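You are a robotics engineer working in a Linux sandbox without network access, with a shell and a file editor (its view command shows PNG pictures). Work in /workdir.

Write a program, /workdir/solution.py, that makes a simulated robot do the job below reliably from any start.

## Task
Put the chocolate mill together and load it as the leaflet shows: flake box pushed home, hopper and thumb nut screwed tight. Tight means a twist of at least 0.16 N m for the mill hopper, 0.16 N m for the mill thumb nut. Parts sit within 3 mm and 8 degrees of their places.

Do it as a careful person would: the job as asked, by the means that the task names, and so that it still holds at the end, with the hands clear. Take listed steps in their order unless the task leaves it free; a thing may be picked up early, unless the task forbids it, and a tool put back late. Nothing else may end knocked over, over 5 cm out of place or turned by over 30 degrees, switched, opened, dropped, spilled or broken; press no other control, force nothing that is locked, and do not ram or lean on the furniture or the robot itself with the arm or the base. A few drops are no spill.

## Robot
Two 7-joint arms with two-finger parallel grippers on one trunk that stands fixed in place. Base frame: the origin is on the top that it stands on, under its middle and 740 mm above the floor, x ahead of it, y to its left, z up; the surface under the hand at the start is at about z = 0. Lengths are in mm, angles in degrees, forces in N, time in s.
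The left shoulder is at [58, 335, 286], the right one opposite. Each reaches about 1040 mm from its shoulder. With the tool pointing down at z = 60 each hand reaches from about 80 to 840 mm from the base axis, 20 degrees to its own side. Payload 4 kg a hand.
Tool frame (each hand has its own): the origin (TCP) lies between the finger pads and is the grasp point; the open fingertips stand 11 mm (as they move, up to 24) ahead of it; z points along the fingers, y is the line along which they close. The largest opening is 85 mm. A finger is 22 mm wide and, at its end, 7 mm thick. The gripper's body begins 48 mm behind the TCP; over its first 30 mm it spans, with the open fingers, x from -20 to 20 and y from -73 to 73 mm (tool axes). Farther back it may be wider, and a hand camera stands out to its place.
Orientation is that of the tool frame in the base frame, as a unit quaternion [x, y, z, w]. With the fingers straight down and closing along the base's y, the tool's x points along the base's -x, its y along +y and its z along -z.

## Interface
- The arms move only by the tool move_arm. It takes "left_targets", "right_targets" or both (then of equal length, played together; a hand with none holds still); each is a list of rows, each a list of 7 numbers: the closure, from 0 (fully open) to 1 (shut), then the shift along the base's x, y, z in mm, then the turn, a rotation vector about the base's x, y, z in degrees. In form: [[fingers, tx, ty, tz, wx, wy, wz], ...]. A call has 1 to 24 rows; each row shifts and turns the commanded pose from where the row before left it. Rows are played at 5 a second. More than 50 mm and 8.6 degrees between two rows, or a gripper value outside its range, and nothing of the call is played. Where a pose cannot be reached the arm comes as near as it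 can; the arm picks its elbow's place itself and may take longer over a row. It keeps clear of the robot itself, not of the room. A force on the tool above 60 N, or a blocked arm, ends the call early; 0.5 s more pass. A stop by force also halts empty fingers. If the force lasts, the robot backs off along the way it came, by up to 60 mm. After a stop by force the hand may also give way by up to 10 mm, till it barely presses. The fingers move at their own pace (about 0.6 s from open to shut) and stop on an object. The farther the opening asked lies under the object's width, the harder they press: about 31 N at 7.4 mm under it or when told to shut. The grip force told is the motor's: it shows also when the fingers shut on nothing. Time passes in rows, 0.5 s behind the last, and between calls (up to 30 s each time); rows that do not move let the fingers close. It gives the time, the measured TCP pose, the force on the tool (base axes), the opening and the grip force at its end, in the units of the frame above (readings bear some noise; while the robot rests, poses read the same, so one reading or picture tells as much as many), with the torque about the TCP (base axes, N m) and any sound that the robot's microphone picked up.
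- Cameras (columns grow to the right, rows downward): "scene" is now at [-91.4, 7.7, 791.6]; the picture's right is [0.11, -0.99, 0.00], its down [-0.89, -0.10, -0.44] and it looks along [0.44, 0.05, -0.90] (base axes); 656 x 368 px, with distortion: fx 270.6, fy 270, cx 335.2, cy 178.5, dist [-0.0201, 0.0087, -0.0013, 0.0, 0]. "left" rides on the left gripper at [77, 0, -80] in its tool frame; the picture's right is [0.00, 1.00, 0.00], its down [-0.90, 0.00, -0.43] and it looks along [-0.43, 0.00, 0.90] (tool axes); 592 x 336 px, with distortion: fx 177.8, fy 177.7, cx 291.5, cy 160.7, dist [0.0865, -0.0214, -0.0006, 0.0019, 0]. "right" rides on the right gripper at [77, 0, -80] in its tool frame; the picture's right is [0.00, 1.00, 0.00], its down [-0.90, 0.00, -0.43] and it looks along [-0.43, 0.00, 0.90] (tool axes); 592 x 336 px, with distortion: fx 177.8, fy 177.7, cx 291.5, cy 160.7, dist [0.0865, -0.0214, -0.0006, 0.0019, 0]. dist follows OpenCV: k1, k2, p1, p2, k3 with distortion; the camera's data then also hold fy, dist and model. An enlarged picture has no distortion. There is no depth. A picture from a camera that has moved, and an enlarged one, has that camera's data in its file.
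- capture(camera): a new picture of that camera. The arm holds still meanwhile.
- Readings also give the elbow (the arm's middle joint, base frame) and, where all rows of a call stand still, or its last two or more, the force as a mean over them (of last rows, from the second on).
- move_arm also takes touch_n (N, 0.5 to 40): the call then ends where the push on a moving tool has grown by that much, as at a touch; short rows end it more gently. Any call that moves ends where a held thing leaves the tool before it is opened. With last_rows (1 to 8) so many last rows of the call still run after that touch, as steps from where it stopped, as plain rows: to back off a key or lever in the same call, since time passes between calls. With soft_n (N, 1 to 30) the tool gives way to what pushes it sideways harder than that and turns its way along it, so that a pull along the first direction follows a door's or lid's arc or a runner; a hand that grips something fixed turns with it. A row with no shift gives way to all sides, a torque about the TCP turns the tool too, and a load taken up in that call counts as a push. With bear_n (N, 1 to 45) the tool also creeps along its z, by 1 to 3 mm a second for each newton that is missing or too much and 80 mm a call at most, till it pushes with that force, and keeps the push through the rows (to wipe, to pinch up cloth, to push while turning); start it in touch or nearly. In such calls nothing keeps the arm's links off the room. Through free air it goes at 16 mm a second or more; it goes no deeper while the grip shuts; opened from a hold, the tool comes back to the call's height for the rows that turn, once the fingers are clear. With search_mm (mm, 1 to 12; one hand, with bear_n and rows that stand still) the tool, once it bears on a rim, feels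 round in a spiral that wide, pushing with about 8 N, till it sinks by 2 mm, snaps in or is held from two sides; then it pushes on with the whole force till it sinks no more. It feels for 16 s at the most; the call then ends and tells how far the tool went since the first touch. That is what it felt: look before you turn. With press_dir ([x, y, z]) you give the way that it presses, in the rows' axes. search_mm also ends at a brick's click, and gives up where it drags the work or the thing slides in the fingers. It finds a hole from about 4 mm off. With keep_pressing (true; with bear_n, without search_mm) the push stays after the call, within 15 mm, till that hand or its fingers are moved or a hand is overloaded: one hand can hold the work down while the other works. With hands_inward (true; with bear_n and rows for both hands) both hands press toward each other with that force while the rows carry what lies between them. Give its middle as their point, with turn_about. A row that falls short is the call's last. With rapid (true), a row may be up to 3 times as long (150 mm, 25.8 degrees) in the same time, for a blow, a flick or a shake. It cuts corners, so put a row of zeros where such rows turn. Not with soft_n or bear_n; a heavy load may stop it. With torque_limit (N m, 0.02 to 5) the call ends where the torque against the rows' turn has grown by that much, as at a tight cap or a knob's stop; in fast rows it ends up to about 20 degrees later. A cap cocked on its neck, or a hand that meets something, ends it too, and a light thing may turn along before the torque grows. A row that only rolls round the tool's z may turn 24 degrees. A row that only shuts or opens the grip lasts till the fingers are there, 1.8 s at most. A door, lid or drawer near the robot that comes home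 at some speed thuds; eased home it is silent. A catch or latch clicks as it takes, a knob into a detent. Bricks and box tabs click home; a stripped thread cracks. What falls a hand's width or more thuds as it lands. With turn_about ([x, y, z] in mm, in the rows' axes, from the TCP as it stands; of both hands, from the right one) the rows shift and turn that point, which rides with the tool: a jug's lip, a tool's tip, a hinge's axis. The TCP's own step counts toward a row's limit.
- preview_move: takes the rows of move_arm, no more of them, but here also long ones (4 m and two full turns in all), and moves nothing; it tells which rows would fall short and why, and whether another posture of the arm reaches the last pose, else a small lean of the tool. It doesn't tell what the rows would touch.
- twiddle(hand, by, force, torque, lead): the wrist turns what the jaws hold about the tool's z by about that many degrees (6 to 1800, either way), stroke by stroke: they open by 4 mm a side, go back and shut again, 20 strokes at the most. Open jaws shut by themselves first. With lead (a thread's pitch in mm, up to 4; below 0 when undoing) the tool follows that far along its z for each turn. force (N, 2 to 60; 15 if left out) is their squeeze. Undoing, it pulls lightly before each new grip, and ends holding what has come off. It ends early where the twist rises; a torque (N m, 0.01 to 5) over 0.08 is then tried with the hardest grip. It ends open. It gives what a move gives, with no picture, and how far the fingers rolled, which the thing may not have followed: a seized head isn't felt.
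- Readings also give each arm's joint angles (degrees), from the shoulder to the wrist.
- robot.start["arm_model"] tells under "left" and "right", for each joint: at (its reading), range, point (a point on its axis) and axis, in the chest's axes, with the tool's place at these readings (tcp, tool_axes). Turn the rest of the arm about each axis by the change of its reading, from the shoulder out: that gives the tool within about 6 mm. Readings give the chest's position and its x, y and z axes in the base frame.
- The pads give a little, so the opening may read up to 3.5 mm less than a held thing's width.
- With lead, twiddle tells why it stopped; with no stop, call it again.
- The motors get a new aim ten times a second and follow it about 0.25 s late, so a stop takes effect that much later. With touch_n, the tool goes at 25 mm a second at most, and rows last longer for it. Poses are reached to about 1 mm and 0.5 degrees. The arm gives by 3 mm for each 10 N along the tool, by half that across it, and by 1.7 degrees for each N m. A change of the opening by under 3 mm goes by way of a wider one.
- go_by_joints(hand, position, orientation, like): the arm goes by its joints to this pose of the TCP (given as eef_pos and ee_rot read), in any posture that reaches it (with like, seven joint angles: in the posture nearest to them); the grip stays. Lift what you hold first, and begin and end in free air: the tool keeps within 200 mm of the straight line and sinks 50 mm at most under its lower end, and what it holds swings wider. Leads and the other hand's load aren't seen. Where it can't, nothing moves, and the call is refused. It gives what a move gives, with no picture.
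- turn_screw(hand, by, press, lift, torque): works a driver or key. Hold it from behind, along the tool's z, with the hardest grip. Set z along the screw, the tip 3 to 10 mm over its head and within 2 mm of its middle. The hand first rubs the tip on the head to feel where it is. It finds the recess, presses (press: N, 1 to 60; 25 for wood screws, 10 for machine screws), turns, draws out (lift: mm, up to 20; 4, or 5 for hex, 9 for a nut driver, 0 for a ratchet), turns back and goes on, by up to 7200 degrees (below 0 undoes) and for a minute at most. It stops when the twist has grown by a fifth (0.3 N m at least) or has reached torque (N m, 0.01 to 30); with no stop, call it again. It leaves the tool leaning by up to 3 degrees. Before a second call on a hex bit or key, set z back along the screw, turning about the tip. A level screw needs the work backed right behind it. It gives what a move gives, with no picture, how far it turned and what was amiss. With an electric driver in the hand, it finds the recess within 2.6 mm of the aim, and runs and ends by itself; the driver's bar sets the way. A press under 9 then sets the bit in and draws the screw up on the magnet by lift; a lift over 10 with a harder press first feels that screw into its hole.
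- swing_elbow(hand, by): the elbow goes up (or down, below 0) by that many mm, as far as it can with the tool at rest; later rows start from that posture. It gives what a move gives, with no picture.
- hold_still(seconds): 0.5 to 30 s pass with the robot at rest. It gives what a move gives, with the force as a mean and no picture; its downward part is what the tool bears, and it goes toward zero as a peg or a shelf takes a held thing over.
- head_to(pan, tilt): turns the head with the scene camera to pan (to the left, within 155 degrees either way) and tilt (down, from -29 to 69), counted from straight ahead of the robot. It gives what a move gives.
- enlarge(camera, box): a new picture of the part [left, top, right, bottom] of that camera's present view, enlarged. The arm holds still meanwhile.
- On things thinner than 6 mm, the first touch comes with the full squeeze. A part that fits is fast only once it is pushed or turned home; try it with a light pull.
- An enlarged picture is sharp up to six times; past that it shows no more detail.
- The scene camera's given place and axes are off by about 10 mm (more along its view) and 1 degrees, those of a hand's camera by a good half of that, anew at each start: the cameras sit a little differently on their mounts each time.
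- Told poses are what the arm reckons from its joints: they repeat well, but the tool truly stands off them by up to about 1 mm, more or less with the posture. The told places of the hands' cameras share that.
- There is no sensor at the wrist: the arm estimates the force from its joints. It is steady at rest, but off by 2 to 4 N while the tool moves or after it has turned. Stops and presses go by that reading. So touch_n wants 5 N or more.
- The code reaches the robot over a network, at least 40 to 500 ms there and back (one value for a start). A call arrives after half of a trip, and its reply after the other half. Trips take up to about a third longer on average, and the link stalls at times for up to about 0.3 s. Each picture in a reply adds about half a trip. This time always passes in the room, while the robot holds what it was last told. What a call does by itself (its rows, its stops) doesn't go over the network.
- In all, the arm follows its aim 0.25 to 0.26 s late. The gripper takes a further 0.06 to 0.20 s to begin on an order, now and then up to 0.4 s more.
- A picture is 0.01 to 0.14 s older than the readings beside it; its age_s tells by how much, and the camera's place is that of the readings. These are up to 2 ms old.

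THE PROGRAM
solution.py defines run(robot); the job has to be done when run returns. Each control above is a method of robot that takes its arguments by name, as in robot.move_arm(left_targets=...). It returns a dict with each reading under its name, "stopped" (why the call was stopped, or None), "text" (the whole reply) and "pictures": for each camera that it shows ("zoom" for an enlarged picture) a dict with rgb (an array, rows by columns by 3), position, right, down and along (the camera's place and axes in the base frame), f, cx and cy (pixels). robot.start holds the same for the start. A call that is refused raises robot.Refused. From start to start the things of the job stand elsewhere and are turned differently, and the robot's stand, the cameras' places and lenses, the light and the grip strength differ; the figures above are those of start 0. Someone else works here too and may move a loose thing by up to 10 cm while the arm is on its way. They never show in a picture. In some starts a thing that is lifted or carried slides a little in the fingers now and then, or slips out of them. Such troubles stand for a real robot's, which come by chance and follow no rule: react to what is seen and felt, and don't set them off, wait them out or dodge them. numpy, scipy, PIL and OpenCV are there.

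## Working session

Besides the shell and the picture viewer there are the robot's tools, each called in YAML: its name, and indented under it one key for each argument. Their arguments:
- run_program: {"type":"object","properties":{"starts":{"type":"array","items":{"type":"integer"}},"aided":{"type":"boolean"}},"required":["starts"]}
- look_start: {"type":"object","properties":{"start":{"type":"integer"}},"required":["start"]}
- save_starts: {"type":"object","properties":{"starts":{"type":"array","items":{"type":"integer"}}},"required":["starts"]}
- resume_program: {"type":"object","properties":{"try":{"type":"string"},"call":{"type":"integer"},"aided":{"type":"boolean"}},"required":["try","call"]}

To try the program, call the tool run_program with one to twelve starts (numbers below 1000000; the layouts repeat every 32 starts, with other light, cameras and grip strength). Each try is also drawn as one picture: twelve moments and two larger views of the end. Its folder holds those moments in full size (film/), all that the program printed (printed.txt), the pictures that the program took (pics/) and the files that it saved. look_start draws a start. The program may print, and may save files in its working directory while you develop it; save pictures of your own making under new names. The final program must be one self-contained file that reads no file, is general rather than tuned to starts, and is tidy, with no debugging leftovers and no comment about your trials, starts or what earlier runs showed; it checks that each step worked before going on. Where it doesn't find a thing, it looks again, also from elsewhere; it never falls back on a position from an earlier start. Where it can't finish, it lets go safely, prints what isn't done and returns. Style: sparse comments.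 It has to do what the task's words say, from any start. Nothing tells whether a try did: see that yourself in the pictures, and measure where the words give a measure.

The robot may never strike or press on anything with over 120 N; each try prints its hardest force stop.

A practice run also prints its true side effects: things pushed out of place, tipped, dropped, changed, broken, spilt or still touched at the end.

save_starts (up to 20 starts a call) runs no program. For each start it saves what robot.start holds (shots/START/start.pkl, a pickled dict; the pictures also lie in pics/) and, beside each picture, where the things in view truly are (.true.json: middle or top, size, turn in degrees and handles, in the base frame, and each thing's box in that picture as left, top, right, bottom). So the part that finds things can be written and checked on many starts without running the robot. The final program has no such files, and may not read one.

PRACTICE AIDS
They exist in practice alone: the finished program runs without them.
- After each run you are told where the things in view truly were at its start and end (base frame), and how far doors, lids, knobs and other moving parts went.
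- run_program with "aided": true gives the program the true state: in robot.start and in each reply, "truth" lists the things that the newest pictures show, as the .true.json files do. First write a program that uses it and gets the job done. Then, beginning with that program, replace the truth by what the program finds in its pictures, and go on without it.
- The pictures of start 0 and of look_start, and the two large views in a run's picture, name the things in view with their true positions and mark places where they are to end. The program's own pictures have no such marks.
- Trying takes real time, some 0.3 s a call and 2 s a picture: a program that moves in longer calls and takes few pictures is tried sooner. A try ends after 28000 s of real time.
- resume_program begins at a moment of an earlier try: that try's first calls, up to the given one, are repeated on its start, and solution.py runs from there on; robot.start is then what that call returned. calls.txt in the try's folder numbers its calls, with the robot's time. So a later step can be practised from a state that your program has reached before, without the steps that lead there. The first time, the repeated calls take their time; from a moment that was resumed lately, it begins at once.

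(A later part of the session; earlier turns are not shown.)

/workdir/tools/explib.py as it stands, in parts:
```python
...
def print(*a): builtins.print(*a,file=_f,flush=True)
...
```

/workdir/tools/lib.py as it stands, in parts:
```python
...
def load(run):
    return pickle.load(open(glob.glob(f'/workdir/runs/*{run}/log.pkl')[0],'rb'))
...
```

run_program:
  starts: [34,66,67,68,69,70,71,72,73,74,75,76]
  aided: true

```text
start 34: the program ran to its end; ended at 644 s after 290 calls; force stops 0; side effects: none; picture: runs/020_start34/film.png
truly, at the start (base frame, mm): chocolate mill base middle [279.0, 129.0, 77.0], turned -35.0 degrees; mill flake box middle [366.0, 312.0, 26.0], turned 66.0 degrees; grating disc middle [520.0, 322.0, 17.0], turned -55.0 degrees; white chocolate wheel middle [321.0, -51.0, 13.0], turned 17.0 degrees; mill press plate middle [49.0, -175.0, 34.0], turned -128.0 degrees; mill crank middle [229.0, -16.0, 13.0], turned -36.0 degrees; mill hopper middle [533.0, 443.0, 29.0], turned 71.0 degrees; mill thumb nut middle [143.0, 174.0, 8.0], turned -116.0 degrees; chocolate mill leaflet middle [549.0, -37.0, 133.0], turned -134.0 degrees; marble disc board middle [453.0, 352.0, 4.0], turned -119.0 degrees; marble crank board middle [145.0, -144.0, 4.0], turned -142.0 degrees
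truly, at the end (base frame, mm): chocolate mill base middle [279.0, 130.0, 77.0], turned -35.0 degrees; mill flake box middle [283.0, 137.0, 34.0], turned -35.0 degrees; grating disc middle [291.0, 148.0, 71.0], turned -95.0 degrees; mill press plate middle [291.0, 148.0, 116.0], turned -37.0 degrees; mill crank middle [316.0, 131.0, 151.0], turned -37.0 degrees; mill hopper middle [292.0, 148.0, 88.0], turned 24.0 degrees; mill thumb nut middle [292.0, 148.0, 151.0], turned -132.0 degrees
hopper: it is no longer where it was
The mill is assembled and loaded.
real 1093 cpu 52 began 02:45:27

start 66: the program ran to its end; ended at 887 s after 419 calls; force stops 0; side effects: none; picture: runs/020_start66/film.png
truly, at the start (base frame, mm): chocolate mill base middle [279.0, 129.0, 77.0], turned -35.0 degrees; mill flake box middle [366.0, 312.0, 26.0], turned 66.0 degrees; grating disc middle [520.0, 322.0, 17.0], turned -55.0 degrees; white chocolate wheel middle [321.0, -51.0, 13.0], turned 17.0 degrees; mill press plate middle [49.0, -175.0, 34.0], turned -128.0 degrees; mill crank middle [229.0, -16.0, 13.0], turned -36.0 degrees; mill hopper middle [533.0, 443.0, 29.0], turned 71.0 degrees; mill thumb nut middle [143.0, 174.0, 8.0], turned -116.0 degrees; chocolate mill leaflet middle [549.0, -37.0, 133.0], turned -134.0 degrees; marble disc board middle [453.0, 352.0, 4.0], turned -119.0 degrees; marble crank board middle [145.0, -144.0, 4.0], turned -142.0 degrees
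truly, at the end (base frame, mm): chocolate mill base middle [279.0, 129.0, 77.0], turned -35.0 degrees; mill flake box middle [285.0, 136.0, 34.0], turned -35.0 degrees; grating disc middle [292.0, 147.0, 71.0], turned -148.0 degrees; mill press plate middle [292.0, 148.0, 116.0], turned 54.0 degrees; mill crank middle [316.0, 131.0, 151.0], turned -37.0 degrees; mill hopper middle [292.0, 148.0, 88.0], turned 18.0 degrees; mill thumb nut middle [292.0, 148.0, 151.0], turned -132.0 degrees
grating disc: it slipped out of the fingers
hopper: it slipped out of the fingers
hopper: it lies otherwise than it seemed
hopper: it is no longer where it was
hopper: it is no longer where it was
hopper: it is no longer where it was
hopper: it lies otherwise than it seemed
press plate: it slipped out of the fingers
The mill is assembled and loaded.
real 1408 cpu 79 began 02:45:31

start 67: the program ran to its end; ended at 668 s after 257 calls; force stops 0; side effects: none; picture: runs/020_start67/film.png
truly, at the start (base frame, mm): chocolate mill base middle [337.0, -44.0, 77.0], turned -171.0 degrees; mill flake box middle [499.0, 251.0, 23.0], turned -34.0 degrees; grating disc middle [407.0, 139.0, 17.0], turned 138.0 degrees; white chocolate wheel middle [300.0, -342.0, 21.0], turned 161.0 degrees; mill press plate middle [487.0, -417.0, 26.0], turned 92.0 degrees; mill crank middle [456.0, -249.0, 22.0], turned -87.0 degrees; mill hopper middle [348.0, 297.0, 32.0], turned 79.0 degrees; mill thumb nut middle [348.0, -214.0, 8.0], turned -9.0 degrees; marble disc board middle [358.0, 208.0, 4.0], turned -104.0 degrees; chocolate mill leaflet middle [618.0, -90.0, 133.0], turned -85.0 degrees; marble crank board middle [296.0, -366.0, 4.0], turned -103.0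 degrees
truly, at the end (base frame, mm): chocolate mill base middle [337.0, -44.0, 77.0], turned -171.0 degrees; mill flake box middle [338.0, -52.0, 34.0], turned -171.0 degrees; grating disc middle [341.0, -66.0, 71.0], turned 112.0 degrees; white chocolate wheel middle [341.0, -65.0, 77.0], turned -172.0 degrees; mill press plate middle [341.0, -67.0, 116.0], turned 97.0 degrees; mill crank middle [312.0, -70.0, 151.0], turned -174.0 degrees; mill hopper middle [341.0, -66.0, 88.0], turned 24.0 degrees; mill thumb nut middle [341.0, -66.0, 151.0], turned 15.0 degrees
flake box: it is no longer where it was
flake box: it is no longer where it was
The mill is assembled and loaded.
real 1127 cpu 54 began 02:45:31

start 68: the program ran to its end; ended at 868 s after 334 calls; force stops 0; side effects: none; picture: runs/020_start68/film.png
truly, at the start (base frame, mm): chocolate mill base middle [208.0, 152.0, 77.0], turned -4.0 degrees; mill flake box middle [362.0, 239.0, 23.0], turned 180.0 degrees; grating disc middle [358.0, 528.0, 9.0], turned -147.0 degrees; white chocolate wheel middle [375.0, -266.0, 18.0], turned 7.0 degrees; mill press plate middle [249.0, -223.0, 34.0], turned -78.0 degrees; mill crank middle [130.0, -44.0, 22.0], turned -169.0 degrees; mill hopper middle [384.0, 382.0, 29.0], turned 36.0 degrees; mill thumb nut middle [279.0, -164.0, 16.0], turned 172.0 degrees; chocolate mill leaflet middle [513.0, 96.0, 133.0], turned -88.0 degrees; marble disc board middle [269.0, 368.0, 4.0], turned -91.0 degrees; marble crank board middle [268.0, -194.0, 4.0], turned -96.0 degrees
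truly, at the end (base frame, mm): chocolate mill base middle [208.0, 152.0, 77.0], turned -4.0 degrees; mill flake box middle [209.0, 160.0, 34.0], turned -4.0 degrees; grating disc middle [210.0, 175.0, 71.0], turned 138.0 degrees; mill press plate middle [210.0, 175.0, 116.0], turned -6.0 degrees; mill crank middle [240.0, 171.0, 151.0], turned -7.0 degrees; mill hopper middle [210.0, 175.0, 88.0], turned -16.0 degrees; mill thumb nut middle [210.0, 175.0, 151.0], turned -163.0 degrees
grating disc: it slipped out of the fingers
crank: the right arm finds no clear way
The mill is assembled and loaded.
real 1375 cpu 63 began 02:45:05

start 69: the program ran to its end; ended at 649 s after 266 calls; force stops 0; side effects: none; picture: runs/020_start69/film.png
truly, at the start (base frame, mm): chocolate mill base middle [243.0, -23.0, 77.0], turned -122.0 degrees; mill flake box middle [440.0, 136.0, 26.0], turned -20.0 degrees; grating disc middle [350.0, 397.0, 9.0], turned 72.0 degrees; white chocolate wheel middle [312.0, -298.0, 21.0], turned 135.0 degrees; mill press plate middle [227.0, -448.0, 26.0], turned 130.0 degrees; mill crank middle [456.0, -50.0, 22.0], turned 119.0 degrees; mill hopper middle [469.0, 305.0, 31.0], turned 152.0 degrees; mill thumb nut middle [358.0, -218.0, 16.0], turned 57.0 degrees; chocolate mill leaflet middle [627.0, -74.0, 133.0], turned -90.0 degrees; marble crank board middle [380.0, -295.0, 4.0], turned -88.0 degrees; marble disc board middle [377.0, 219.0, 4.0], turned -87.0 degrees
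truly, at the end (base frame, mm): chocolate mill base middle [243.0, -23.0, 77.0], turned -122.0 degrees; mill flake box middle [250.0, -29.0, 34.0], turned -122.0 degrees; grating disc middle [263.0, -36.0, 71.0], turned -1.0 degrees; white chocolate wheel middle [264.0, -35.0, 77.0], turned -158.0 degrees; mill press plate middle [263.0, -35.0, 116.0], turned -123.0 degrees; mill crank middle [246.0, -61.0, 151.0], turned -123.0 degrees; mill hopper middle [262.0, -35.0, 88.0], turned 78.0 degrees; mill thumb nut middle [262.0, -35.0, 151.0], turned 100.0 degrees
The mill is assembled and loaded.
real 1079 cpu 42 began 02:44:42

start 70: the program ran to its end; ended at 700 s after 277 calls; force stops 0; side effects: none; picture: runs/020_start70/film.png
truly, at the start (base frame, mm): chocolate mill base middle [407.0, -52.0, 77.0], turned -111.0 degrees; mill flake box middle [200.0, 72.0, 18.0], turned -117.0 degrees; grating disc middle [418.0, 457.0, 9.0], turned -69.0 degrees; white chocolate wheel middle [536.0, -387.0, 13.0], turned 170.0 degrees; mill press plate middle [362.0, -278.0, 34.0], turned 88.0 degrees; mill crank middle [272.0, -422.0, 22.0], turned 10.0 degrees; mill hopper middle [454.0, 100.0, 24.0], turned -10.0 degrees; mill thumb nut middle [477.0, -252.0, 12.0], turned -109.0 degrees; marble disc board middle [368.0, 271.0, 4.0], turned -90.0 degrees; chocolate mill leaflet middle [631.0, -7.0, 133.0], turned -90.0 degrees; marble crank board middle [368.0, -264.0, 4.0], turned -90.0 degrees
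truly, at the end (base frame, mm): chocolate mill base middle [407.0, -52.0, 77.0], turned -111.0 degrees; mill flake box middle [415.0, -55.0, 34.0], turned -111.0 degrees; grating disc middle [429.0, -60.0, 71.0], turned -132.0 degrees; white chocolate wheel middle [429.0, -60.0, 77.0], turned -146.0 degrees; mill press plate middle [429.0, -60.0, 116.0], turned 159.0 degrees; mill crank middle [418.0, -88.0, 151.0], turned -113.0 degrees; mill hopper middle [428.0, -60.0, 88.0], turned -31.0 degrees; mill thumb nut middle [428.0, -60.0, 151.0], turned -118.0 degrees
crank: it is no longer where it was
The mill is assembled and loaded.
real 1148 cpu 53 began 02:45:32

start 71: the program ran to its end; ended at 605 s after 354 calls; force stops 0; side effects: mill press is still touched; picture: runs/020_start71/film.png
truly, at the start (base frame, mm): chocolate mill base middle [227.0, -196.0, 77.0], turned -162.0 degrees; mill flake box middle [187.0, -35.0, 18.0], turned -84.0 degrees; grating disc middle [15.0, 136.0, 9.0], turned -179.0 degrees; white chocolate wheel middle [371.0, -463.0, 17.0], turned -75.0 degrees; mill crank middle [274.0, -533.0, 27.0], turned 169.0 degrees; mill hopper middle [288.0, 273.0, 30.0], turned -173.0 degrees; chocolate mill leaflet middle [471.0, -202.0, 133.0], turned -90.0 degrees; marble crank board middle [249.0, -421.0, 4.0], turned -90.0 degrees
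truly, at the end (base frame, mm): chocolate mill base middle [227.0, -196.0, 77.0], turned -162.0 degrees; mill flake box middle [229.0, -204.0, 34.0], turned -162.0 degrees; grating disc middle [233.0, -217.0, 71.0], turned 175.0 degrees; white chocolate wheel middle [234.0, -219.0, 77.0], turned 36.0 degrees; mill press plate middle [334.0, -522.0, 679.0], turned 113.0 degrees; mill crank middle [274.0, -533.0, 27.0], turned 169.0 degrees; mill hopper middle [234.0, -217.0, 88.0], turned 97.0 degrees; mill thumb nut middle [138.0, -415.0, 12.0], turned 157.0 degrees
late: go_by_joints was refused: it found no way there; nothing moved
press plate: go_by_joints was refused: it found no way there; nothing moved
press plate: go_by_joints was refused: it found no way there; nothing moved
press plate: go_by_joints was refused: it found no way there; nothing moved
press plate: go_by_joints was refused: it found no way there; nothing moved
press plate: go_by_joints was refused: it found no way there; nothing moved
press plate: go_by_joints was refused: it found no way there; nothing moved
press plate: go_by_joints was refused: it found no way there; nothing moved
press plate: go_by_joints was refused: it found no way there; nothing moved
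press plate: go_by_joints was refused: it found no way there; nothing moved
press plate: go_by_joints was refused: it found no way there; nothing moved
press plate: go_by_joints was refused: it found no way there; nothing moved
press plate: go_by_joints was refused: it found no way there; nothing moved
press plate: go_by_joints was refused: it found no way there; nothing moved
press plate: go_by_joints was refused: it found no way there; nothing moved
press plate: go_by_joints was refused: it found no way there; nothing moved
press plate: go_by_joints was refused: it found no way there; nothing moved
press plate: go_by_joints was refused: it found no way there; nothing moved
press plate: go_by_joints was refused: it found no way there; nothing moved
press plate: go_by_joints was refused: it found no way there; nothing moved
press plate: go_by_joints was refused: it found no way there; nothing moved
press plate: go_by_joints was refused: it found no way there; nothing moved
press plate: go_by_joints was refused: it found no way there; nothing moved
press plate: go_by_joints was refused: it found no way there; nothing moved
press plate: go_by_joints was refused: it found no way there; nothing moved
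press plate: go_by_joints was refused: it found no way there; nothing moved
press plate: go_by_joints was refused: it found no way there; nothing moved
press plate: go_by_joints was refused: it found no way there; nothing moved
press plate: go_by_joints was refused: it found no way there; nothing moved
press plate: go_by_joints was refused: it found no way there; nothing moved
press plate: go_by_joints was refused: it found no way there; nothing moved
press plate: go_by_joints was refused: it found no way there; nothing moved
Not fitted: press plate, crank, thumb nut
real 1038 cpu 118 began 02:45:00

start 72: the program ran to its end; ended at 739 s after 275 calls; force stops 0; side effects: none; picture: runs/020_start72/film.png
truly, at the start (base frame, mm): chocolate mill base middle [246.0, -129.0, 77.0], turned 152.0 degrees; mill flake box middle [406.0, -110.0, 18.0], turned -1.0 degrees; grating disc middle [201.0, 167.0, 9.0], turned 68.0 degrees; white chocolate wheel middle [297.0, -385.0, 21.0], turned -12.0 degrees; mill press plate middle [539.0, -435.0, 26.0], turned -114.0 degrees; mill crank middle [439.0, -460.0, 30.0], turned -100.0 degrees; mill hopper middle [455.0, 347.0, 24.0], turned -71.0 degrees; mill thumb nut middle [230.0, -308.0, 8.0], turned 49.0 degrees; marble crank board middle [379.0, -376.0, 4.0], turned -86.0 degrees; marble disc board middle [368.0, 171.0, 4.0], turned -90.0 degrees; chocolate mill leaflet middle [627.0, -116.0, 133.0], turned -92.0 degrees
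truly, at the end (base frame, mm): chocolate mill base middle [246.0, -129.0, 77.0], turned 151.0 degrees; mill flake box middle [242.0, -136.0, 34.0], turned 151.0 degrees; grating disc middle [236.0, -148.0, 71.0], turned 36.0 degrees; white chocolate wheel middle [235.0, -148.0, 77.0], turned -134.0 degrees; mill press plate middle [236.0, -149.0, 116.0], turned -29.0 degrees; mill crank middle [210.0, -134.0, 151.0], turned 149.0 degrees; mill hopper middle [235.0, -149.0, 88.0], turned -147.0 degrees; mill thumb nut middle [235.0, -149.0, 151.0], turned 50.0 degrees
The mill is assembled and loaded.
real 1227 cpu 42 began 02:45:03

start 73: the program ran to its end; ended at 788 s after 323 calls; force stops 0; side effects: none; picture: runs/020_start73/film.png
truly, at the start (base frame, mm): chocolate mill base middle [196.0, -204.0, 77.0], turned -90.0 degrees; mill flake box middle [141.0, -63.0, 18.0], turned 109.0 degrees; grating disc middle [234.0, 49.0, 17.0], turned 169.0 degrees; white chocolate wheel middle [262.0, -565.0, 13.0], turned -30.0 degrees; mill press plate middle [71.0, -561.0, 26.0], turned 1.0 degrees; mill crank middle [166.0, -318.0, 30.0], turned -17.0 degrees; mill hopper middle [331.0, 162.0, 30.0], turned -11.0 degrees; mill thumb nut middle [312.0, -464.0, 16.0], turned 18.0 degrees; chocolate mill leaflet middle [454.0, -269.0, 133.0], turned -89.0 degrees; marble crank board middle [218.0, -414.0, 4.0], turned -90.0 degrees
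truly, at the end (base frame, mm): chocolate mill base middle [237.0, -205.0, 77.0], turned -91.0 degrees; mill flake box middle [245.0, -206.0, 34.0], turned -91.0 degrees; grating disc middle [259.0, -205.0, 71.0], turned 158.0 degrees; white chocolate wheel middle [260.0, -205.0, 77.0], turned 42.0 degrees; mill press plate middle [259.0, -205.0, 116.0], turned -91.0 degrees; mill crank middle [259.0, -235.0, 151.0], turned -92.0 degrees; mill hopper middle [259.0, -205.0, 88.0], turned -59.0 degrees; mill thumb nut middle [259.0, -205.0, 151.0], turned 112.0 degrees
The mill is assembled and loaded.
real 1317 cpu 64 began 02:45:04

start 74: the program ran to its end; ended at 722 s after 321 calls; force stops 0; side effects: none; picture: runs/020_start74/film.png
truly, at the start (base frame, mm): chocolate mill base middle [203.0, 157.0, 77.0], turned -102.0 degrees; mill flake box middle [239.0, 299.0, 18.0], turned 84.0 degrees; grating disc middle [270.0, 596.0, 17.0], turned -1.0 degrees; white chocolate wheel middle [142.0, 28.0, 13.0], turned 85.0 degrees; mill press plate middle [146.0, -171.0, 34.0], turned -54.0 degrees; mill crank middle [426.0, -60.0, 22.0], turned 168.0 degrees; mill hopper middle [207.0, 467.0, 32.0], turned 104.0 degrees; mill thumb nut middle [332.0, -105.0, 16.0], turned -11.0 degrees; chocolate mill leaflet middle [490.0, 198.0, 133.0], turned -88.0 degrees; marble disc board middle [230.0, 505.0, 4.0], turned -102.0 degrees; marble crank board middle [230.0, -103.0, 4.0], turned -117.0 degrees
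truly, at the end (base frame, mm): chocolate mill base middle [203.0, 157.0, 77.0], turned -102.0 degrees; mill flake box middle [211.0, 156.0, 34.0], turned -102.0 degrees; grating disc middle [224.0, 153.0, 71.0], turned -88.0 degrees; white chocolate wheel middle [223.0, 152.0, 77.0], turned 77.0 degrees; mill press plate middle [225.0, 153.0, 116.0], turned -12.0 degrees; mill crank middle [218.0, 124.0, 151.0], turned -104.0 degrees; mill hopper middle [225.0, 153.0, 88.0], turned 106.0 degrees; mill thumb nut middle [225.0, 153.0, 151.0], turned 22.0 degrees; kettle lid middle [449.0, -705.0, 385.0], turned to -0.0 degrees (shut 0.0, open 82.0)
truly, parts that move: kettle lid turns from 0 (shut) to 82 (open) degrees: -0 at the start, -0 to -0 on the way, -0 at the end
The mill is assembled and loaded.
real 1246 cpu 54 began 02:44:42

start 75: the program ran to its end; ended at 657 s after 304 calls; force stops 0; side effects: none; picture: runs/020_start75/film.png
truly, at the start (base frame, mm): chocolate mill base middle [244.0, 172.0, 77.0], turned 77.0 degrees; mill flake box middle [446.0, 252.0, 18.0], turned 87.0 degrees; grating disc middle [649.0, 502.0, 9.0], turned 54.0 degrees; white chocolate wheel middle [525.0, -194.0, 13.0], turned -136.0 degrees; mill press plate middle [414.0, -233.0, 26.0], turned -126.0 degrees; mill crank middle [189.0, -44.0, 22.0], turned 72.0 degrees; mill hopper middle [163.0, 563.0, 32.0], turned 125.0 degrees; mill thumb nut middle [383.0, 340.0, 8.0], turned -119.0 degrees; marble crank board middle [368.0, -64.0, 4.0], turned -90.0 degrees; chocolate mill leaflet middle [623.0, 146.0, 133.0], turned -91.0 degrees; marble disc board middle [248.0, 491.0, 4.0], turned -86.0 degrees
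truly, at the end (base frame, mm): chocolate mill base middle [244.0, 172.0, 77.0], turned 77.0 degrees; mill flake box middle [236.0, 174.0, 34.0], turned 77.0 degrees; grating disc middle [222.0, 177.0, 71.0], turned -66.0 degrees; white chocolate wheel middle [223.0, 177.0, 77.0], turned -52.0 degrees; mill press plate middle [222.0, 176.0, 116.0], turned -105.0 degrees; mill crank middle [230.0, 205.0, 151.0], turned 74.0 degrees; mill hopper middle [222.0, 177.0, 88.0], turned 22.0 degrees; mill thumb nut middle [222.0, 177.0, 151.0], turned -157.0 degrees
chocolate wheel: it slipped out of the fingers
chocolate wheel: it is no longer where it was
press plate: it slipped out of the fingers
press plate: the right hand fell short of its goal
The mill is assembled and loaded.
real 1176 cpu 55 began 02:44:42

start 76: the program ran to its end; ended at 686 s after 295 calls; force stops 0; side effects: none; picture: runs/020_start76/film.png
truly, at the start (base frame, mm): chocolate mill base middle [344.0, 207.0, 77.0], turned -3.0 degrees; mill flake box middle [346.0, 449.0, 26.0], turned 60.0 degrees; grating disc middle [191.0, 124.0, 9.0], turned 78.0 degrees; white chocolate wheel middle [149.0, 18.0, 13.0], turned 161.0 degrees; mill press plate middle [218.0, -195.0, 34.0], turned -116.0 degrees; mill crank middle [378.0, -218.0, 30.0], turned 122.0 degrees; mill hopper middle [274.0, 601.0, 24.0], turned 55.0 degrees; mill thumb nut middle [291.0, -126.0, 16.0], turned -8.0 degrees; chocolate mill leaflet middle [562.0, 108.0, 133.0], turned -90.0 degrees; marble crank board middle [309.0, -150.0, 4.0], turned -112.0 degrees; marble disc board middle [256.0, 437.0, 4.0], turned -77.0 degrees
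truly, at the end (base frame, mm): chocolate mill base middle [344.0, 207.0, 77.0], turned -3.0 degrees; mill flake box middle [344.0, 215.0, 34.0], turned -3.0 degrees; grating disc middle [345.0, 230.0, 71.0], turned 58.0 degrees; white chocolate wheel middle [345.0, 230.0, 77.0], turned 166.0 degrees; mill press plate middle [344.0, 230.0, 116.0], turned -3.0 degrees; mill crank middle [374.0, 227.0, 151.0], turned -5.0 degrees; mill hopper middle [345.0, 230.0, 88.0], turned -8.0 degrees; mill thumb nut middle [345.0, 230.0, 151.0], turned 5.0 degrees
flake box: go_by_joints was refused: it found no way there; nothing moved
flake box: go_by_joints was refused: it found no way there; nothing moved
flake box: it is no longer where it was
grating disc: it lies otherwise than it seemed
The mill is assembled and loaded.
real 1171 cpu 47 began 02:44:43
```

```bash
cd /workdir && grep -n -m1 "refused" runs/020_start71/out.txt | cut -c1-100; grep -m1 -B22 -A3 "SETBACK.*refused" runs/020_start71/out.txt | cut -c1-200; echo; grep -m2 -B8 -A3 "SETBACK.*refused" runs/020_start76/out.txt | cut -c1-200; echo; grep -B8 -A4 "fell short" runs/020_start75/out.txt | cut -c1-260
```

```text
329: 550.8 SETBACK press plate go_by_joints was refused: it found no way there; nothing moved
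 518.5    # 292 move l 2  [234.3, -217.5, 199.9] F [0.8, -0.1, -0.6] Mz -0.12 w 42.80 44.00 J [64, 41, -16, 69, 11, 70, -7] 
 519.3    # 293 move l 1  [233.4, -216.7, 199.6] F [1.4, -0.2, -0.7] Mz -0.10 w 42.80 43.60 J [64, 41, -16, 69, 11, 70, -7] 
 524.4    # 294 move l 22 {'touch_n': 7} [233.7, -217.3, 135.7] F [0.3, 0.9, -0.6] Mz 0.09 w 42.80 43.40 J [64, 45, -15, 74, 12, 62, -8] 
 524.4 LOWERED chocolate wheel [-0.35  0.05  0.73]
 525.5    # 295 move l 1  [233.6, -217.3, 136.2] F [-0.3, 0.8, -0.1] Mz 0.10 w 51.80 0.00 J [64, 44, -15, 74, 12, 62, -8] 
 526.9    # 296 move l 4  [233.0, -216.1, 186.0] F [-0.7, 0.6, -1.5] Mz 0.07 w 51.80 0.10 J [64, 41, -16, 70, 11, 68, -8] 
 528.2    # 297 move l 1  [234.0, -217.9, 217.6] F [-0.2, 1.3, -0.6] Mz 0.21 w 85.00 0.00 J [64, 41, -16, 64, 11, 76, -7] 
 528.2 base [ 234.25 -217.78   -0.1 ] yaw -162.3 tilt 0.0 [ 0.51  0.11  0.48 -0.06 -0.    0.01] 0.80
 528.2 SEAT chocolate wheel [ 0.48  0.7   0.73 -0.27  0.2  -0.  ] 0.77
 534.8    # 300 move l 12  [470.6, 94.3, 553.0] F [-0.3, 0.8, -0.2] Mz 0.03 w 85.00 0.20 J [26, 10, -5, 54, 2, 93, 0] 
 536.6    # 301 move l 6  [384.3, 302.3, 692.3] F [-0.1, 0.3, -0.9] Mz 0.15 w 85.00 0.00 J [13, -8, 6, 48, 2, 104, -1] 
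 539.9    # 302 move r 12  [244.8, -559.9, 207.6] F [1.0, 0.1, -1.1] Mz -0.06 w 85.30 0.10 J [77, -30, 105, 114, 29, 74, -18] 
 540.9    # 303 move r 1  [217.3, -538.6, 177.7] F [1.2, -0.6, -1.1] Mz 0.06 w 85.30 0.10 J [76, -32, 106, 120, 31, 70, -19] 
 540.9 pin press plate [ 185.13 -518.25    7.09] yaw 40.6 tilt 0.1 0.81
 540.9 GRIP press plate right 24 0.00 [ 188.15 -520.26   48.57] yaw -34.4 tilt 165.1
 544.3    # 306 move r 2  [198.8, -527.7, 96.6] F [0.1, -0.9, 0.2] Mz 0.04 w 64.10 0.10 J [84, -38, 118, 129, 42, 56, -30] 
 544.3 measure press plate [ 185.76 -518.69    7.8 ] yaw 39.4 tilt 0.0 [ 0.63 -0.44 -0.04  0.1   0.02 -1.22] 0.84 0.84
 545.9    # 308 move r 3  [197.3, -526.6, 86.2] F [0.3, 0.0, -0.2] Mz 0.05 w 37.10 0.00 J [85, -39, 120, 130, 44, 54, -32] 
 548.1    # 309 move r 8 {'touch_n': 7} [188.3, -520.8, 48.2] F [0.6, -0.5, -0.6] Mz 0.12 w 37.10 0.00 J [88, -44, 126, 134, 52, 48, -38] 
 549.4    # 310 move r 1  [188.2, -521.0, 48.4] F [-0.2, -0.9, -0.4] Mz 0.05 w 23.00 43.70 J [88, -44, 126, 134, 51, 48, -38] 
 550.8    # 311 move r 4  [188.5, -520.7, 95.0] F [0.4, -0.6, -1.4] Mz -0.27 w 23.00 43.70 J [82, -37, 118, 132, 41, 54, -30] 
 550.8    # 312 go_by_joints REFUSED it found no way there; nothing moved
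 550.8 SETBACK press plate go_by_joints was refused: it found no way there; nothing moved
 550.8    # 313 go_by_joints REFUSED it found no way there; nothing moved
 550.8 SETBACK press plate go_by_joints was refused: it found no way there; nothing moved
 550.8    # 314 go_by_joints REFUSED it found no way there; nothing moved

  77.9    # 46 move l 2  [356.4, 442.1, 92.8] F [1.0, 2.0, 1.7] Mz 0.03 w 85.20 0.10 J [110, -39, 114, 129, 52, 46, -2] 
  77.9 measure flake box [335.4  454.57   8.  ] yaw 60.8 tilt 0.0 [-0.18  0.8  -0.29  0.33  0.13 -0.06] 0.76 0.76
  79.4    # 48 move l 3  [356.8, 443.5, 79.4] F [-1.4, 1.7, 1.3] Mz 0.19 w 70.40 0.10 J [112, -41, 117, 130, 55, 44, -5] 
  81.6    # 49 move l 8 {'touch_n': 7} [355.5, 442.5, 42.4] F [1.0, 0.4, 0.2] Mz -0.04 w 70.40 0.00 J [117, -44, 125, 132, 65, 39, -14] 
  82.4    # 50 move l 1  [356.5, 442.7, 41.3] F [0.7, 0.6, 0.3] Mz -0.03 w 70.40 0.00 J [118, -44, 125, 132, 66, 39, -14] 
  84.1    # 51 move l 1  [356.5, 442.7, 41.5] F [0.5, 0.4, 0.2] Mz -0.08 w 57.20 36.30 J [118, -44, 125, 132, 66, 39, -14] 
  85.9    # 52 move l 6  [355.8, 443.1, 126.9] F [1.0, 0.4, -0.3] Mz 0.15 w 57.20 36.50 J [105, -36, 108, 127, 46, 51, 2] 
  85.9    # 53 go_by_joints REFUSED it found no way there; nothing moved
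  85.9 SETBACK flake box go_by_joints was refused: it found no way there; nothing moved
  85.9    # 54 go_by_joints REFUSED it found no way there; nothing moved
  85.9 SETBACK flake box go_by_joints was refused: it found no way there; nothing moved
  88.9    # 55 move l 8  [432.5, 486.1, 118.0] F [-0.1, -0.3, 0.7] Mz -0.02 w 57.20 36.10 J [120, -36, 129, 112, 37, 50, -40] 
  88.9 load flake box [-0.59  0.31  0.13  0.29 -0.61 -0.27] 0.62 (0, 0, 0)
  92.7    # 57 move l 15 {'touch_n': 7} [430.5, 486.4, 44.7] F [0.3, -1.6, -0.6] Mz 0.08 w 57.20 35.40 J [126, -43, 138, 116, 48, 38, -50] 

 329.1    # 192 move r 3  [414.5, -232.8, 102.9] F [-0.9, -0.9, -0.1] Mz -0.03 w 27.10 0.10 J [-8, 29, -31, 118, 24, 39, 16] 
 331.3    # 193 move r 8 {'touch_n': 7} [413.6, -234.2, 65.7] F [1.1, -0.3, -0.6] Mz -0.18 w 27.10 0.00 J [-5, 34, -27, 120, 27, 33, 13] 
 332.1    # 194 move r 1  [414.0, -233.0, 64.6] F [1.0, -0.5, -0.9] Mz -0.10 w 27.10 0.10 J [-4, 34, -27, 120, 28, 33, 12] 
 333.3    # 195 move r 1  [413.9, -233.5, 64.9] F [1.4, 0.0, -1.0] Mz -0.08 w 15.10 44.80 J [-5, 34, -27, 120, 28, 33, 13] 
 334.6    # 196 move r 4  [413.4, -233.7, 111.0] F [0.6, -1.0, -1.3] Mz -0.29 w 15.10 44.90 J [-8, 28, -32, 117, 22, 40, 17] 
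 337.2    # 197 move r 11  [312.2, 107.8, 209.4] F [-2.5, 1.3, 1.2] Mz -0.09 w 0.00 32.70 J [38, 36, -37, 82, 22, 69, -5] ['stopped in row 10 (right hand): the held thing left the tool; the commanded pose is now the measured one']
 337.2 SETBACK press plate it slipped out of the fingers
 341.1    # 198 move r 12  [491.1, -215.0, 562.1] F [0.3, -0.3, -1.3] Mz -0.11 w 85.20 0.10 J [-3, 6, -22, 58, 3, 92, 2] 
 341.1 SETBACK press plate the right hand fell short of its goal
 342.8    # 199 move r 5  [383.4, -358.4, 693.6] F [-0.4, -0.5, -2.2] Mz -0.19 w 85.20 0.10 J [-17, -8, -6, 48, -4, 104, 3] 
 346.0    # 200 move l 12  [328.9, 161.8, 355.1] F [-0.7, -2.2, -0.4] Mz -0.17 w 85.20 0.10 J [-32, -4, -59, 100, -4, 77, -6] 
 347.1    # 201 move l 2  [263.6, 136.1, 299.8] F [-0.6, -0.8, 1.0] Mz -0.03 w 85.20 0.00 J [-26, -3, -65, 109, -3, 72, -8] 
 347.1 leads press plate [(0.32, [8.0, 1.0]), (0.29, [203.0, 192.0]), (0.19, [207.0, 125.0]), (0.12, [264.0, 149.0])]
```

```bash
cd /workdir && cat > tools/gj.py <<'EOF'
import sys,glob,pickle,numpy as np
np.set_printoptions(precision=0,suppress=True,linewidth=200)
for d in sorted(sum((glob.glob(f'/workdir/runs/{a}*') for a in sys.argv[1:]),[])):
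    try: L=pickle.load(open(d+'/log.pkl','rb'))
    except Exception: continue
    rd={}; last=None
    for e in L:
        if e.get('name')=='go_by_joints':
            h=e['args']['hand']; a=np.array(rd[h+'_joint angles']); l=np.array(e['args']['like'])
            if last is None or abs(last-l).max()>0.1:
                print(d[-11:],round(rd['clock']),h[0],np.array(rd[h+'_eef_pos']).astype(int),a.astype(int),'->',l.astype(int),'REFUSED' if e['kind']=='refused' else (np.array(e['reply'][h+'_joint angles']).astype(int).tolist(),round(e['reply']['clock']-rd['clock'],1)))
            last=l
        if e['kind'] in('call','start'): rd.update(e['reply'])
EOF
python3 tools/gj.py 015 016 019 020 | sed 's/  */ /g' | cut -c1-200; grep -l swing_elbow runs/*/calls.txt | head
```

```text
015_start11 42 r [194 90 279] [66 19 -7 87 2 72 -2] -> [ 48 22 -34 87 12 73 -11] ([49, 23, -33, 86, 12, 74, -11], 2.6)
015_start13 89 l [506 285 117] [ 9 31 6 102 -5 46 145] -> [-12 33 -26 102 18 48 123] ([-12, 34, -27, 101, 19, 48, 123], 2.4)
015_start13 417 r [ 282 -315 81] [ 35 20 16 142 20 24 49] -> [ -4 24 -36 141 48 37 15] ([-4, 24, -34, 141, 49, 36, 15], 3.3)
015_start14 65 l [384 358 692] [ 31 -9 21 48 12 104 -7] -> [ -5 -8 0 48 0 103 0] ([-2, -8, 1, 48, 0, 103, 0], 23.5)
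015_start14 110 l [323 -98 241] [64 29 10 80 -5 71 67] -> [58 29 0 79 0 71 62] ([57, 29, 0, 79, 0, 70, 62], 2.2)
015_start14 198 r [ 326 -517 693] [ 5 -9 23 48 13 105 -8] -> [-34 -7 0 47 0 104 0] ([-31, -8, 2, 47, 1, 104, 0], 3.5)
015_start14 318 l [220 119 167] [ 50 6 -1 129 0 43 -111] -> [108 13 65 129 -17 46 -90] ([107, 9, 64, 131, -13, 45, -93], 5.9)
015_start14 438 l [197 154 152] [ 74 12 25 129 -3 51 13] -> [ 13 17 -49 128 15 53 -12] ([15, 17, -46, 127, 15, 53, -11], 4.4)
015_start14 450 l [ 224 -220 162] [ 56 38 -22 83 9 50 -153] -> [ 45 42 -44 84 28 53 -168] ([47, 42, -39, 83, 25, 52, -165], 23.5)
015_start14 473 l [ 224 -220 162] [ 47 42 -39 83 25 52 -165] -> [ 44 42 -44 84 28 53 -168] ([47, 42, -39, 83, 25, 52, -165], 5.9)
015_start14 491 l [ 224 -220 162] [ 47 42 -39 83 25 52 -165] -> [ 69 36 0 84 -8 50 -139] ([70, 36, 0, 84, -9, 50, -138], 5.3)
/015_start3 88 l [494 239 120] [ 0 36 -16 94 11 57 101] -> [ -3 36 -24 95 16 58 97] ([-3, 37, -23, 94, 16, 58, 97], 1.4)
/015_start7 6 l [457 -49 367] [ 46 34 7 47 -4 98 139] -> [ 34 35 -21 47 12 98 129] ([34, 36, -22, 46, 13, 98, 129], 2.4)
/015_start7 156 l [ 207 -132 92] [ 39 40 -48 116 73 31 113] -> [ 30 48 -66 118 81 45 108] ([32, 49, -63, 116, 81, 44, 108], 1.6)
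/015_start7 185 r [ 327 -516 692] [-24 -8 7 48 3 104 -1] -> [-70 -8 -20 48 -11 104 7] ([-66, -8, -18, 47, -10, 104, 6], 3.1)
/015_start7 217 l [384 300 693] [-43 -8 -28 46 -15 105 10] -> [-30 -8 -21 47 -11 105 7] ([-29, -8, -20, 46, -10, 105, 6], 2.4)
/015_start7 306 l [ 234 -217 217] [ 54 45 -39 63 27 79 -18] -> [72 40 0 64 0 75 0] ([71, 40, -1, 64, 0, 75, -1], 5.6)
/015_start7 453 l [ 233 -218 216] [ 67 41 -10 64 7 75 4] -> [ 62 41 -21 64 14 76 0] ([63, 42, -19, 63, 13, 76, 0], 3.6)
/015_start7 493 r [260 -97 299] [-20 27 -97 105 27 79 -23] -> [ 48 1 0 107 0 71 11] ([37, 1, -11, 106, 0, 71, 11], 6.6)
/015_start7 770 r [237 -39 67] [ 53 48 37 116 -58 75 -5] -> [ 28 43 0 115 -42 55 -23] ([28, 43, 0, 115, -41, 55, -24], 2.9)
016_start14 103 l [384 358 693] [ 31 -9 21 48 12 104 -7] -> [ -5 -8 0 48 0 103 0] ([-1, -8, 2, 48, 1, 104, 0], 3.4)
016_start14 129 l [322 -99 240] [63 29 8 80 -4 70 66] -> [58 29 0 80 0 70 63] ([57, 29, -1, 80, 0, 70, 62], 2.2)
016_start14 188 l [ 231 -200 76] [76 54 1 63 5 73 28] -> [ 67 55 -18 63 21 75 17] ([67, 56, -17, 63, 21, 75, 18], 1.8)
016_start14 303 l [229 148 88] [ 29 26 -42 137 50 39 4] -> [ 62 19 0 138 28 27 29] ([61, 19, -1, 138, 29, 27, 29], 3.4)
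016_start14 321 l [226 132 117] [ 83 15 41 136 -17 33 -88] -> [ 49 13 0 135 0 31 -110] ([51, 13, 1, 135, 0, 31, -109], 2.9)
016_start14 456 r [ 327 -517 693] [ 7 -10 24 48 14 104 -9] -> [-34 -7 0 48 0 103 0] ([-32, -8, 1, 48, 0, 103, 0], 3.6)
016_start14 513 r [ 231 -226 75] [ 16 24 0 137 -17 34 -106] -> [ -8 27 -32 137 5 32 -133] ([-5, 27, -28, 136, 3, 32, -131], 2.7)
016_start15 541 r [ 320 -379 179] [ 8 4 20 129 -2 46 -76] -> [-72 12 -71 128 16 48 -99] ([-66, 13, -64, 126, 16, 48, -98], 6.5)
016_start32 27 l [189 88 269] [-38 -20 -75 114 -21 72 32] -> [ 62 -1 0 115 0 65 0] ([50, -1, -10, 115, 0, 65, 0], 5.9)
016_start32 96 l [346 155 177] [ 50 20 17 109 1 60 143] -> [ 37 20 0 109 7 60 136] ([38, 20, 1, 109, 6, 60, 137], 4.3)
016_start32 378 l [343 401 300] [116 3 137 110 -2 72 -8] -> [-14 0 0 108 0 72 -15] ([-4, -1, 9, 109, 0, 72, -15], 10.5)
016_start33 167 r [ 326 -516 693] [-127 14 -134 47 34 108 -18] -> [-34 -8 0 48 0 103 0] ([-38, -8, -1, 47, -1, 104, 1], 6.8)
016_start33 350 l [341 491 693] [ -2 -9 16 48 9 104 -5] -> [-29 -8 0 48 0 103 0] ([-28, -8, 0, 48, 0, 104, 0], 3.4)
016_start34 71 l [326 516 692] [ 37 -14 34 49 30 108 -18] -> [-35 -8 0 48 0 103 0] ([-35, -8, 0, 49, 0, 103, 0], 4.9)
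016_start35 93 l [494 239 120] [ 7 35 -6 95 5 56 106] -> [ -3 36 -24 95 16 58 95] ([-3, 37, -24, 94, 17, 58, 95], 1.9)
016_start36 44 r [185 88 280] [68 19 -7 88 2 72 -2] -> [ 49 21 -35 88 12 74 -12] ([49, 22, -34, 87, 13, 74, -12], 3.4)
016_start36 474 l [209 175 216] [ -10 60 -125 129 45 94 54] -> [ 46 -5 0 130 0 55 137] ([44, -6, -1, 130, 0, 55, 138], 10.7)
016_start37 111 l [202 1 97] [ 25 40 -59 117 45 49 100] -> [ 65 25 0 119 -1 36 147] ([64, 25, -1, 119, 0, 35, 147], 3.8)
016_start37 156 l [350 396 89] [ 22 26 46 132 -34 33 35] -> [-12 21 0 131 0 27 -3] ([-12, 21, 0, 131, 0, 27, -2], 3.1)
016_start39 6 l [453 -77 366] [ 48 37 7 42 -4 100 136] -> [ 32 40 -39 41 24 103 121] ([33, 41, -37, 40, 24, 103, 122], 3.0)
016_start39 126 l [404 166 65] [ 68 54 -1 134 90 60 -100] -> [ 56 56 -17 134 91 74 -100] ([56, 56, -16, 133, 91, 74, -100], 2.3)
016_start39 134 r [ 326 -516 692] [ 10 -10 25 48 16 105 -9] -> [-69 -8 -21 47 -10 104 7] ([-66, -8, -19, 47, -9, 104, 6], 4.9)
016_start39 264 r [ 327 -516 691] [-32 -8 1 48 1 103 0] -> [-68 -9 -19 48 -10 103 6] ([-63, -8, -17, 48, -9, 103, 5], 15.7)
016_start39 313 l [383 300 692] [-37 -8 -25 47 -13 105 8] -> [ 5 -7 0 47 0 104 0] ([4, -7, 0, 47, 0, 104, 0], 2.7)
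016_start39 638 l [ 234 -217 217] [68 40 -7 64 5 75 -3] -> [ 62 41 -21 64 14 76 -9] ([62, 42, -20, 63, 14, 76, -9], 4.4)
016_start39 662 r [ 242 -535 106] [-14 37 63 124 -41 63 33] -> [-57 24 0 122 -11 47 -4] ([-57, 24, 1, 122, -12, 47, -3], 4.8)
016_start40 46 r [ 172 -213 280] [-27 -30 -37 125 -18 80 43] -> [ 45 -19 0 126 0 72 0] ([43, -19, 0, 126, 0, 72, 1], 4.5)
016_start40 319 r [ 300 -385 89] [-10 25 4 126 -2 43 2] -> [-13 25 0 126 0 42 0] ([-12, 25, 1, 126, -1, 43, 0], 1.1)
016_start40 320 r [ 300 -385 90] [-12 25 1 126 -1 43 0] -> [-37 28 -31 126 17 45 -21] ([-35, 28, -29, 125, 16, 45, -19], 2.3)
016_start41 7 l [457 -40 366] [ 46 33 8 49 -4 97 139] -> [ 33 34 -21 49 12 97 129] ([33, 35, -21, 48, 12, 98, 130], 2.4)
016_start41 122 l [153 -57 85] [ 73 30 -3 113 3 35 -98] -> [ 57 32 -27 113 23 38 -118] ([57, 33, -26, 113, 23, 38, -117], 2.7)
016_start41 170 l [ 157 -170 93] [ 31 57 -71 120 102 45 19] -> [ 41 40 -48 122 101 22 11] ([41, 42, -48, 121, 102, 22, 11], 3.2)
016_start41 218 l [384 301 692] [-52 -9 -32 46 -18 106 12] -> [ 5 -7 0 47 0 104 0] ([4, -7, 0, 47, 0, 104, 0], 3.5)
016_start41 518 r [ 199 -332 125] [-34 18 0 139 -17 50 -14] -> [-63 22 -38 139 -5 47 -33] ([-64, 24, -40, 138, -3, 47, -35], 3.2)
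019_start14 92 r [ 303 -218 162] [ 24 10 6 126 -8 47 -18] -> [-25 15 -53 126 9 47 -40] ([-22, 16, -49, 125, 9, 48, -39], 7.1)
019_start14 127 l [384 359 693] [ 32 -9 22 47 11 105 -7] -> [ -5 -7 0 47 0 104 0] ([-1, -7, 3, 47, 0, 104, 0], 3.4)
019_start14 152 l [320 -99 239] [63 29 7 80 -3 70 66] -> [58 29 0 80 0 70 63] ([57, 29, -1, 80, 1, 70, 62], 1.4)
019_start14 470 l [384 357 692] [ 17 -8 13 47 7 104 -4] -> [ -4 -7 0 47 0 104 0] ([-2, -7, 1, 47, 1, 104, 0], 2.0)
019_start14 505 l [394 78 90] [ 62 35 47 118 -55 46 -94] -> [ 71 47 67 116 -68 61 -85] ([72, 44, 66, 117, -65, 59, -86], 2.0)
019_start32 28 l [189 87 269] [-38 -20 -76 114 -21 72 31] -> [ 61 -1 0 115 0 66 0] ([50, -1, -10, 115, 0, 65, 0], 5.8)
019_start32 100 l [346 155 177] [ 49 20 17 109 1 60 142] -> [ -3 31 -59 108 31 70 107] ([-2, 32, -57, 107, 32, 70, 107], 7.1)
019_start34 287 l [325 516 692] [ 38 -14 35 49 30 108 -18] -> [-35 -8 0 48 0 104 0] ([-35, -8, 0, 48, 0, 104, 0], 8.2)
019_start34 380 r [430 281 86] [ 49 63 -11 44 -3 65 -82] -> [ 42 65 -32 45 17 66 -91] ([43, 65, -31, 44, 16, 66, -90], 3.8)
019_start34 402 r [414 299 84] [ 67 71 -27 37 62 81 58] -> [ 62 74 -47 38 80 88 55] ([64, 74, -43, 37, 77, 86, 56], 1.6)
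019_start42 44 r [195 66 279] [69 16 -2 91 1 71 0] -> [ 43 19 -38 91 13 72 -12] ([44, 20, -36, 90, 13, 72, -12], 3.7)
019_start42 428 l [327 516 692] [ 9 -10 25 48 15 105 -9] -> [-34 -7 0 47 0 104 0] ([-32, -8, 1, 48, 1, 103, 0], 3.6)
019_start43 46 r [195 90 280] [67 20 -6 87 2 73 -1] -> [ 48 22 -34 87 12 74 -11] ([49, 23, -33, 86, 12, 74, -11], 3.6)
019_start43 285 l [221 177 166] [-26 7 -74 135 10 42 0] -> [ 43 0 0 136 0 42 10] ([32, 0, -11, 136, 0, 42, 10], 4.1)
019_start44 268 l [344 230 218] [129 -21 94 120 24 60 -21] -> [ 19 5 0 118 0 55 6] ([20, 5, 2, 118, 0, 55, 7], 7.4)
019_start45 92 l [506 285 118] [ 15 32 15 102 -11 47 151] -> [-12 33 -26 101 18 48 123] ([-12, 34, -26, 101, 19, 48, 123], 2.9)
019_start46 501 l [239 95 105] [ 43 28 -28 121 30 50 28] -> [ 64 25 0 121 16 45 45] ([65, 25, 0, 121, 16, 45, 45], 2.2)
019_start46 528 l [324 123 166] [ 53 14 2 121 19 45 63] -> [ 15 18 -44 121 35 52 45] ([16, 20, -42, 120, 35, 52, 45], 4.9)
019_start46 541 l [320 157 98] [ 18 24 -35 132 49 35 35] -> [ 74 23 36 133 -4 22 92] ([72, 22, 34, 133, 0, 23, 88], 4.6)
019_start46 602 r [ 327 -515 693] [ 45 -14 36 48 34 110 -19] -> [-33 -7 0 47 1 104 0] ([-30, -7, 1, 47, 2, 104, 0], 4.4)
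019_start47 50 r [ 225 -157 279] [-26 -14 -56 117 -12 71 21] -> [ 45 -7 0 118 0 68 0] ([44, -7, 0, 118, 0, 68, 1], 4.9)
019_start64 26 l [166 73 283] [-39 -31 -68 111 -29 81 45] -> [ 67 -2 0 113 0 68 0] ([58, -2, -8, 113, 0, 68, 0], 5.9)
019_start64 102 l [328 179 120] [ 61 23 30 122 -3 42 147] -> [ 11 24 -34 122 29 49 110] ([11, 26, -34, 121, 30, 49, 110], 4.0)
019_start65 53 r [ 195 -104 279] [-37 -22 -69 114 -21 75 34] -> [ 59 -4 0 115 0 68 0] ([56, -3, -2, 115, 0, 68, 0], 6.1)
020_start34 37 r [252 67 279] [63 19 -1 87 0 72 0] -> [ 40 22 -34 87 13 73 -12] ([41, 22, -33, 87, 13, 73, -12], 2.6)
020_start34 365 r [263 -26 90] [ 30 37 -31 107 16 51 -15] -> [ 70 35 25 108 -22 53 23] ([70, 34, 26, 109, -22, 53, 24], 3.7)
020_start34 421 r [ 354 -192 693] [ 46 -8 12 48 7 104 -4] -> [ 25 -7 0 47 0 104 0] ([26, -8, 1, 47, 0, 104, 0], 2.6)
020_start66 90 l [379 306 126] [ 45 24 55 126 -30 43 54] -> [ 3 17 0 125 0 36 20] ([3, 18, 0, 124, 0, 37, 20], 3.5)
020_start66 577 r [262 -26 90] [ 39 34 -17 107 5 50 -5] -> [ 69 35 25 108 -22 54 23] ([70, 35, 27, 108, -23, 54, 24], 3.1)
020_start66 660 r [ 365 -218 692] [ 45 -9 15 48 8 104 -5] -> [ 19 -8 0 48 0 103 0] ([21, -8, 1, 48, 0, 103, 0], 2.9)
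020_start67 129 l [545 195 118] [15 37 0 90 0 52 93] -> [ 1 39 -23 90 17 54 78] ([1, 40, -23, 89, 18, 55, 78], 2.3)
020_start67 156 r [ 326 -516 692] [-101 -11 -34 47 -25 107 15] -> [-35 -8 0 48 0 103 0] ([-36, -8, 0, 48, -1, 103, 0], 4.0)
020_start68 51 r [184 86 280] [68 19 -6 88 1 72 -1] -> [ 48 21 -35 88 12 73 -11] ([49, 22, -34, 88, 12, 73, -11], 3.3)
020_start68 584 l [209 174 217] [ -9 61 -126 129 45 95 53] -> [ 46 -6 0 130 0 55 138] ([42, -6, -3, 130, 0, 55, 139], 9.9)
020_start69 17 l [380 386 693] [-64 -10 -30 47 -18 105 12] -> [ -9 -8 0 48 0 103 0] ([-11, -8, 0, 48, 0, 103, 0], 7.6)
020_start69 113 l [200 1 101] [ 42 29 -32 118 24 38 121] -> [ 66 24 0 119 0 35 146] ([65, 25, -1, 119, 0, 36, 145], 2.5)
020_start69 157 l [351 396 89] [ 21 25 45 132 -34 34 35] -> [-13 21 0 130 0 27 -1] ([-12, 21, 1, 130, -1, 28, -1], 2.9)
020_start71 6 l [454 -69 367] [ 48 36 7 43 -4 100 137] -> [ 31 39 -39 43 24 102 122] ([32, 40, -37, 42, 24, 102, 122], 3.1)
020_start71 208 r [ 47 159 153] [ 84 39 0 81 -13 69 -47] -> [ 71 40 -22 81 1 68 -60] ([72, 41, -21, 80, 1, 68, -59], 2.9)
020_start71 278 l [296 274 180] [-19 6 -34 128 3 49 59] -> [ 12 4 0 129 0 49 64] ([10, 4, -1, 129, 0, 49, 64], 4.2)
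020_start71 551 r [ 188 -520 95] [ 81 -37 118 131 41 54 -29] -> [-51 22 0 129 5 41 10] REFUSED
020_start73 34 l [ 219 -208 200] [ 74 39 2 69 -1 71 -77] -> [ 62 40 -21 69 14 72 -89] ([63, 41, -20, 69, 13, 72, -88], 2.7)
020_start73 366 r [ 71 -562 86] [-49 30 47 130 -24 45 39] -> [-84 24 0 129 3 40 5] ([-83, 24, 0, 129, 3, 40, 6], 6.2)
020_start73 380 r [ 331 -186 286] [ -35 -4 -54 113 -8 62 -124] -> [ 100 -10 64 114 8 62 -147] ([90, -10, 57, 116, 6, 61, -143], 7.4)
020_start73 452 r [ 200 -333 125] [ -5 20 36 139 -26 56 2] -> [-63 22 -38 138 -5 47 -32] ([-65, 24, -40, 137, -3, 47, -34], 4.8)
020_start73 472 r [393 62 118] [ 20 37 -44 119 92 28 89] -> [ 30 31 -28 120 89 18 88] ([30, 32, -29, 119, 89, 18, 89], 4.5)
020_start74 42 r [194 67 279] [68 16 -3 91 1 71 -1] -> [ 43 19 -38 92 12 72 -13] ([44, 20, -37, 91, 12, 72, -12], 3.5)
020_start74 389 l [327 516 693] [ 6 -10 23 48 14 105 -8] -> [-34 -7 0 47 0 103 0] ([-31, -8, 2, 48, 1, 103, 0], 3.4)
020_start75 41 r [194 90 280] [69 19 -3 87 1 72 -1] -> [ 48 22 -34 87 13 74 -12] ([49, 22, -32, 86, 12, 73, -11], 2.6)
020_start76 86 l [355 443 126] [105 -35 107 127 46 50 1] -> [-20 17 0 125 0 36 49] REFUSED
020_start76 326 l [344 229 217] [129 -20 95 120 23 59 -21] -> [ 19 5 0 118 0 55 5] ([22, 5, 2, 118, 0, 55, 6], 7.2)
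```

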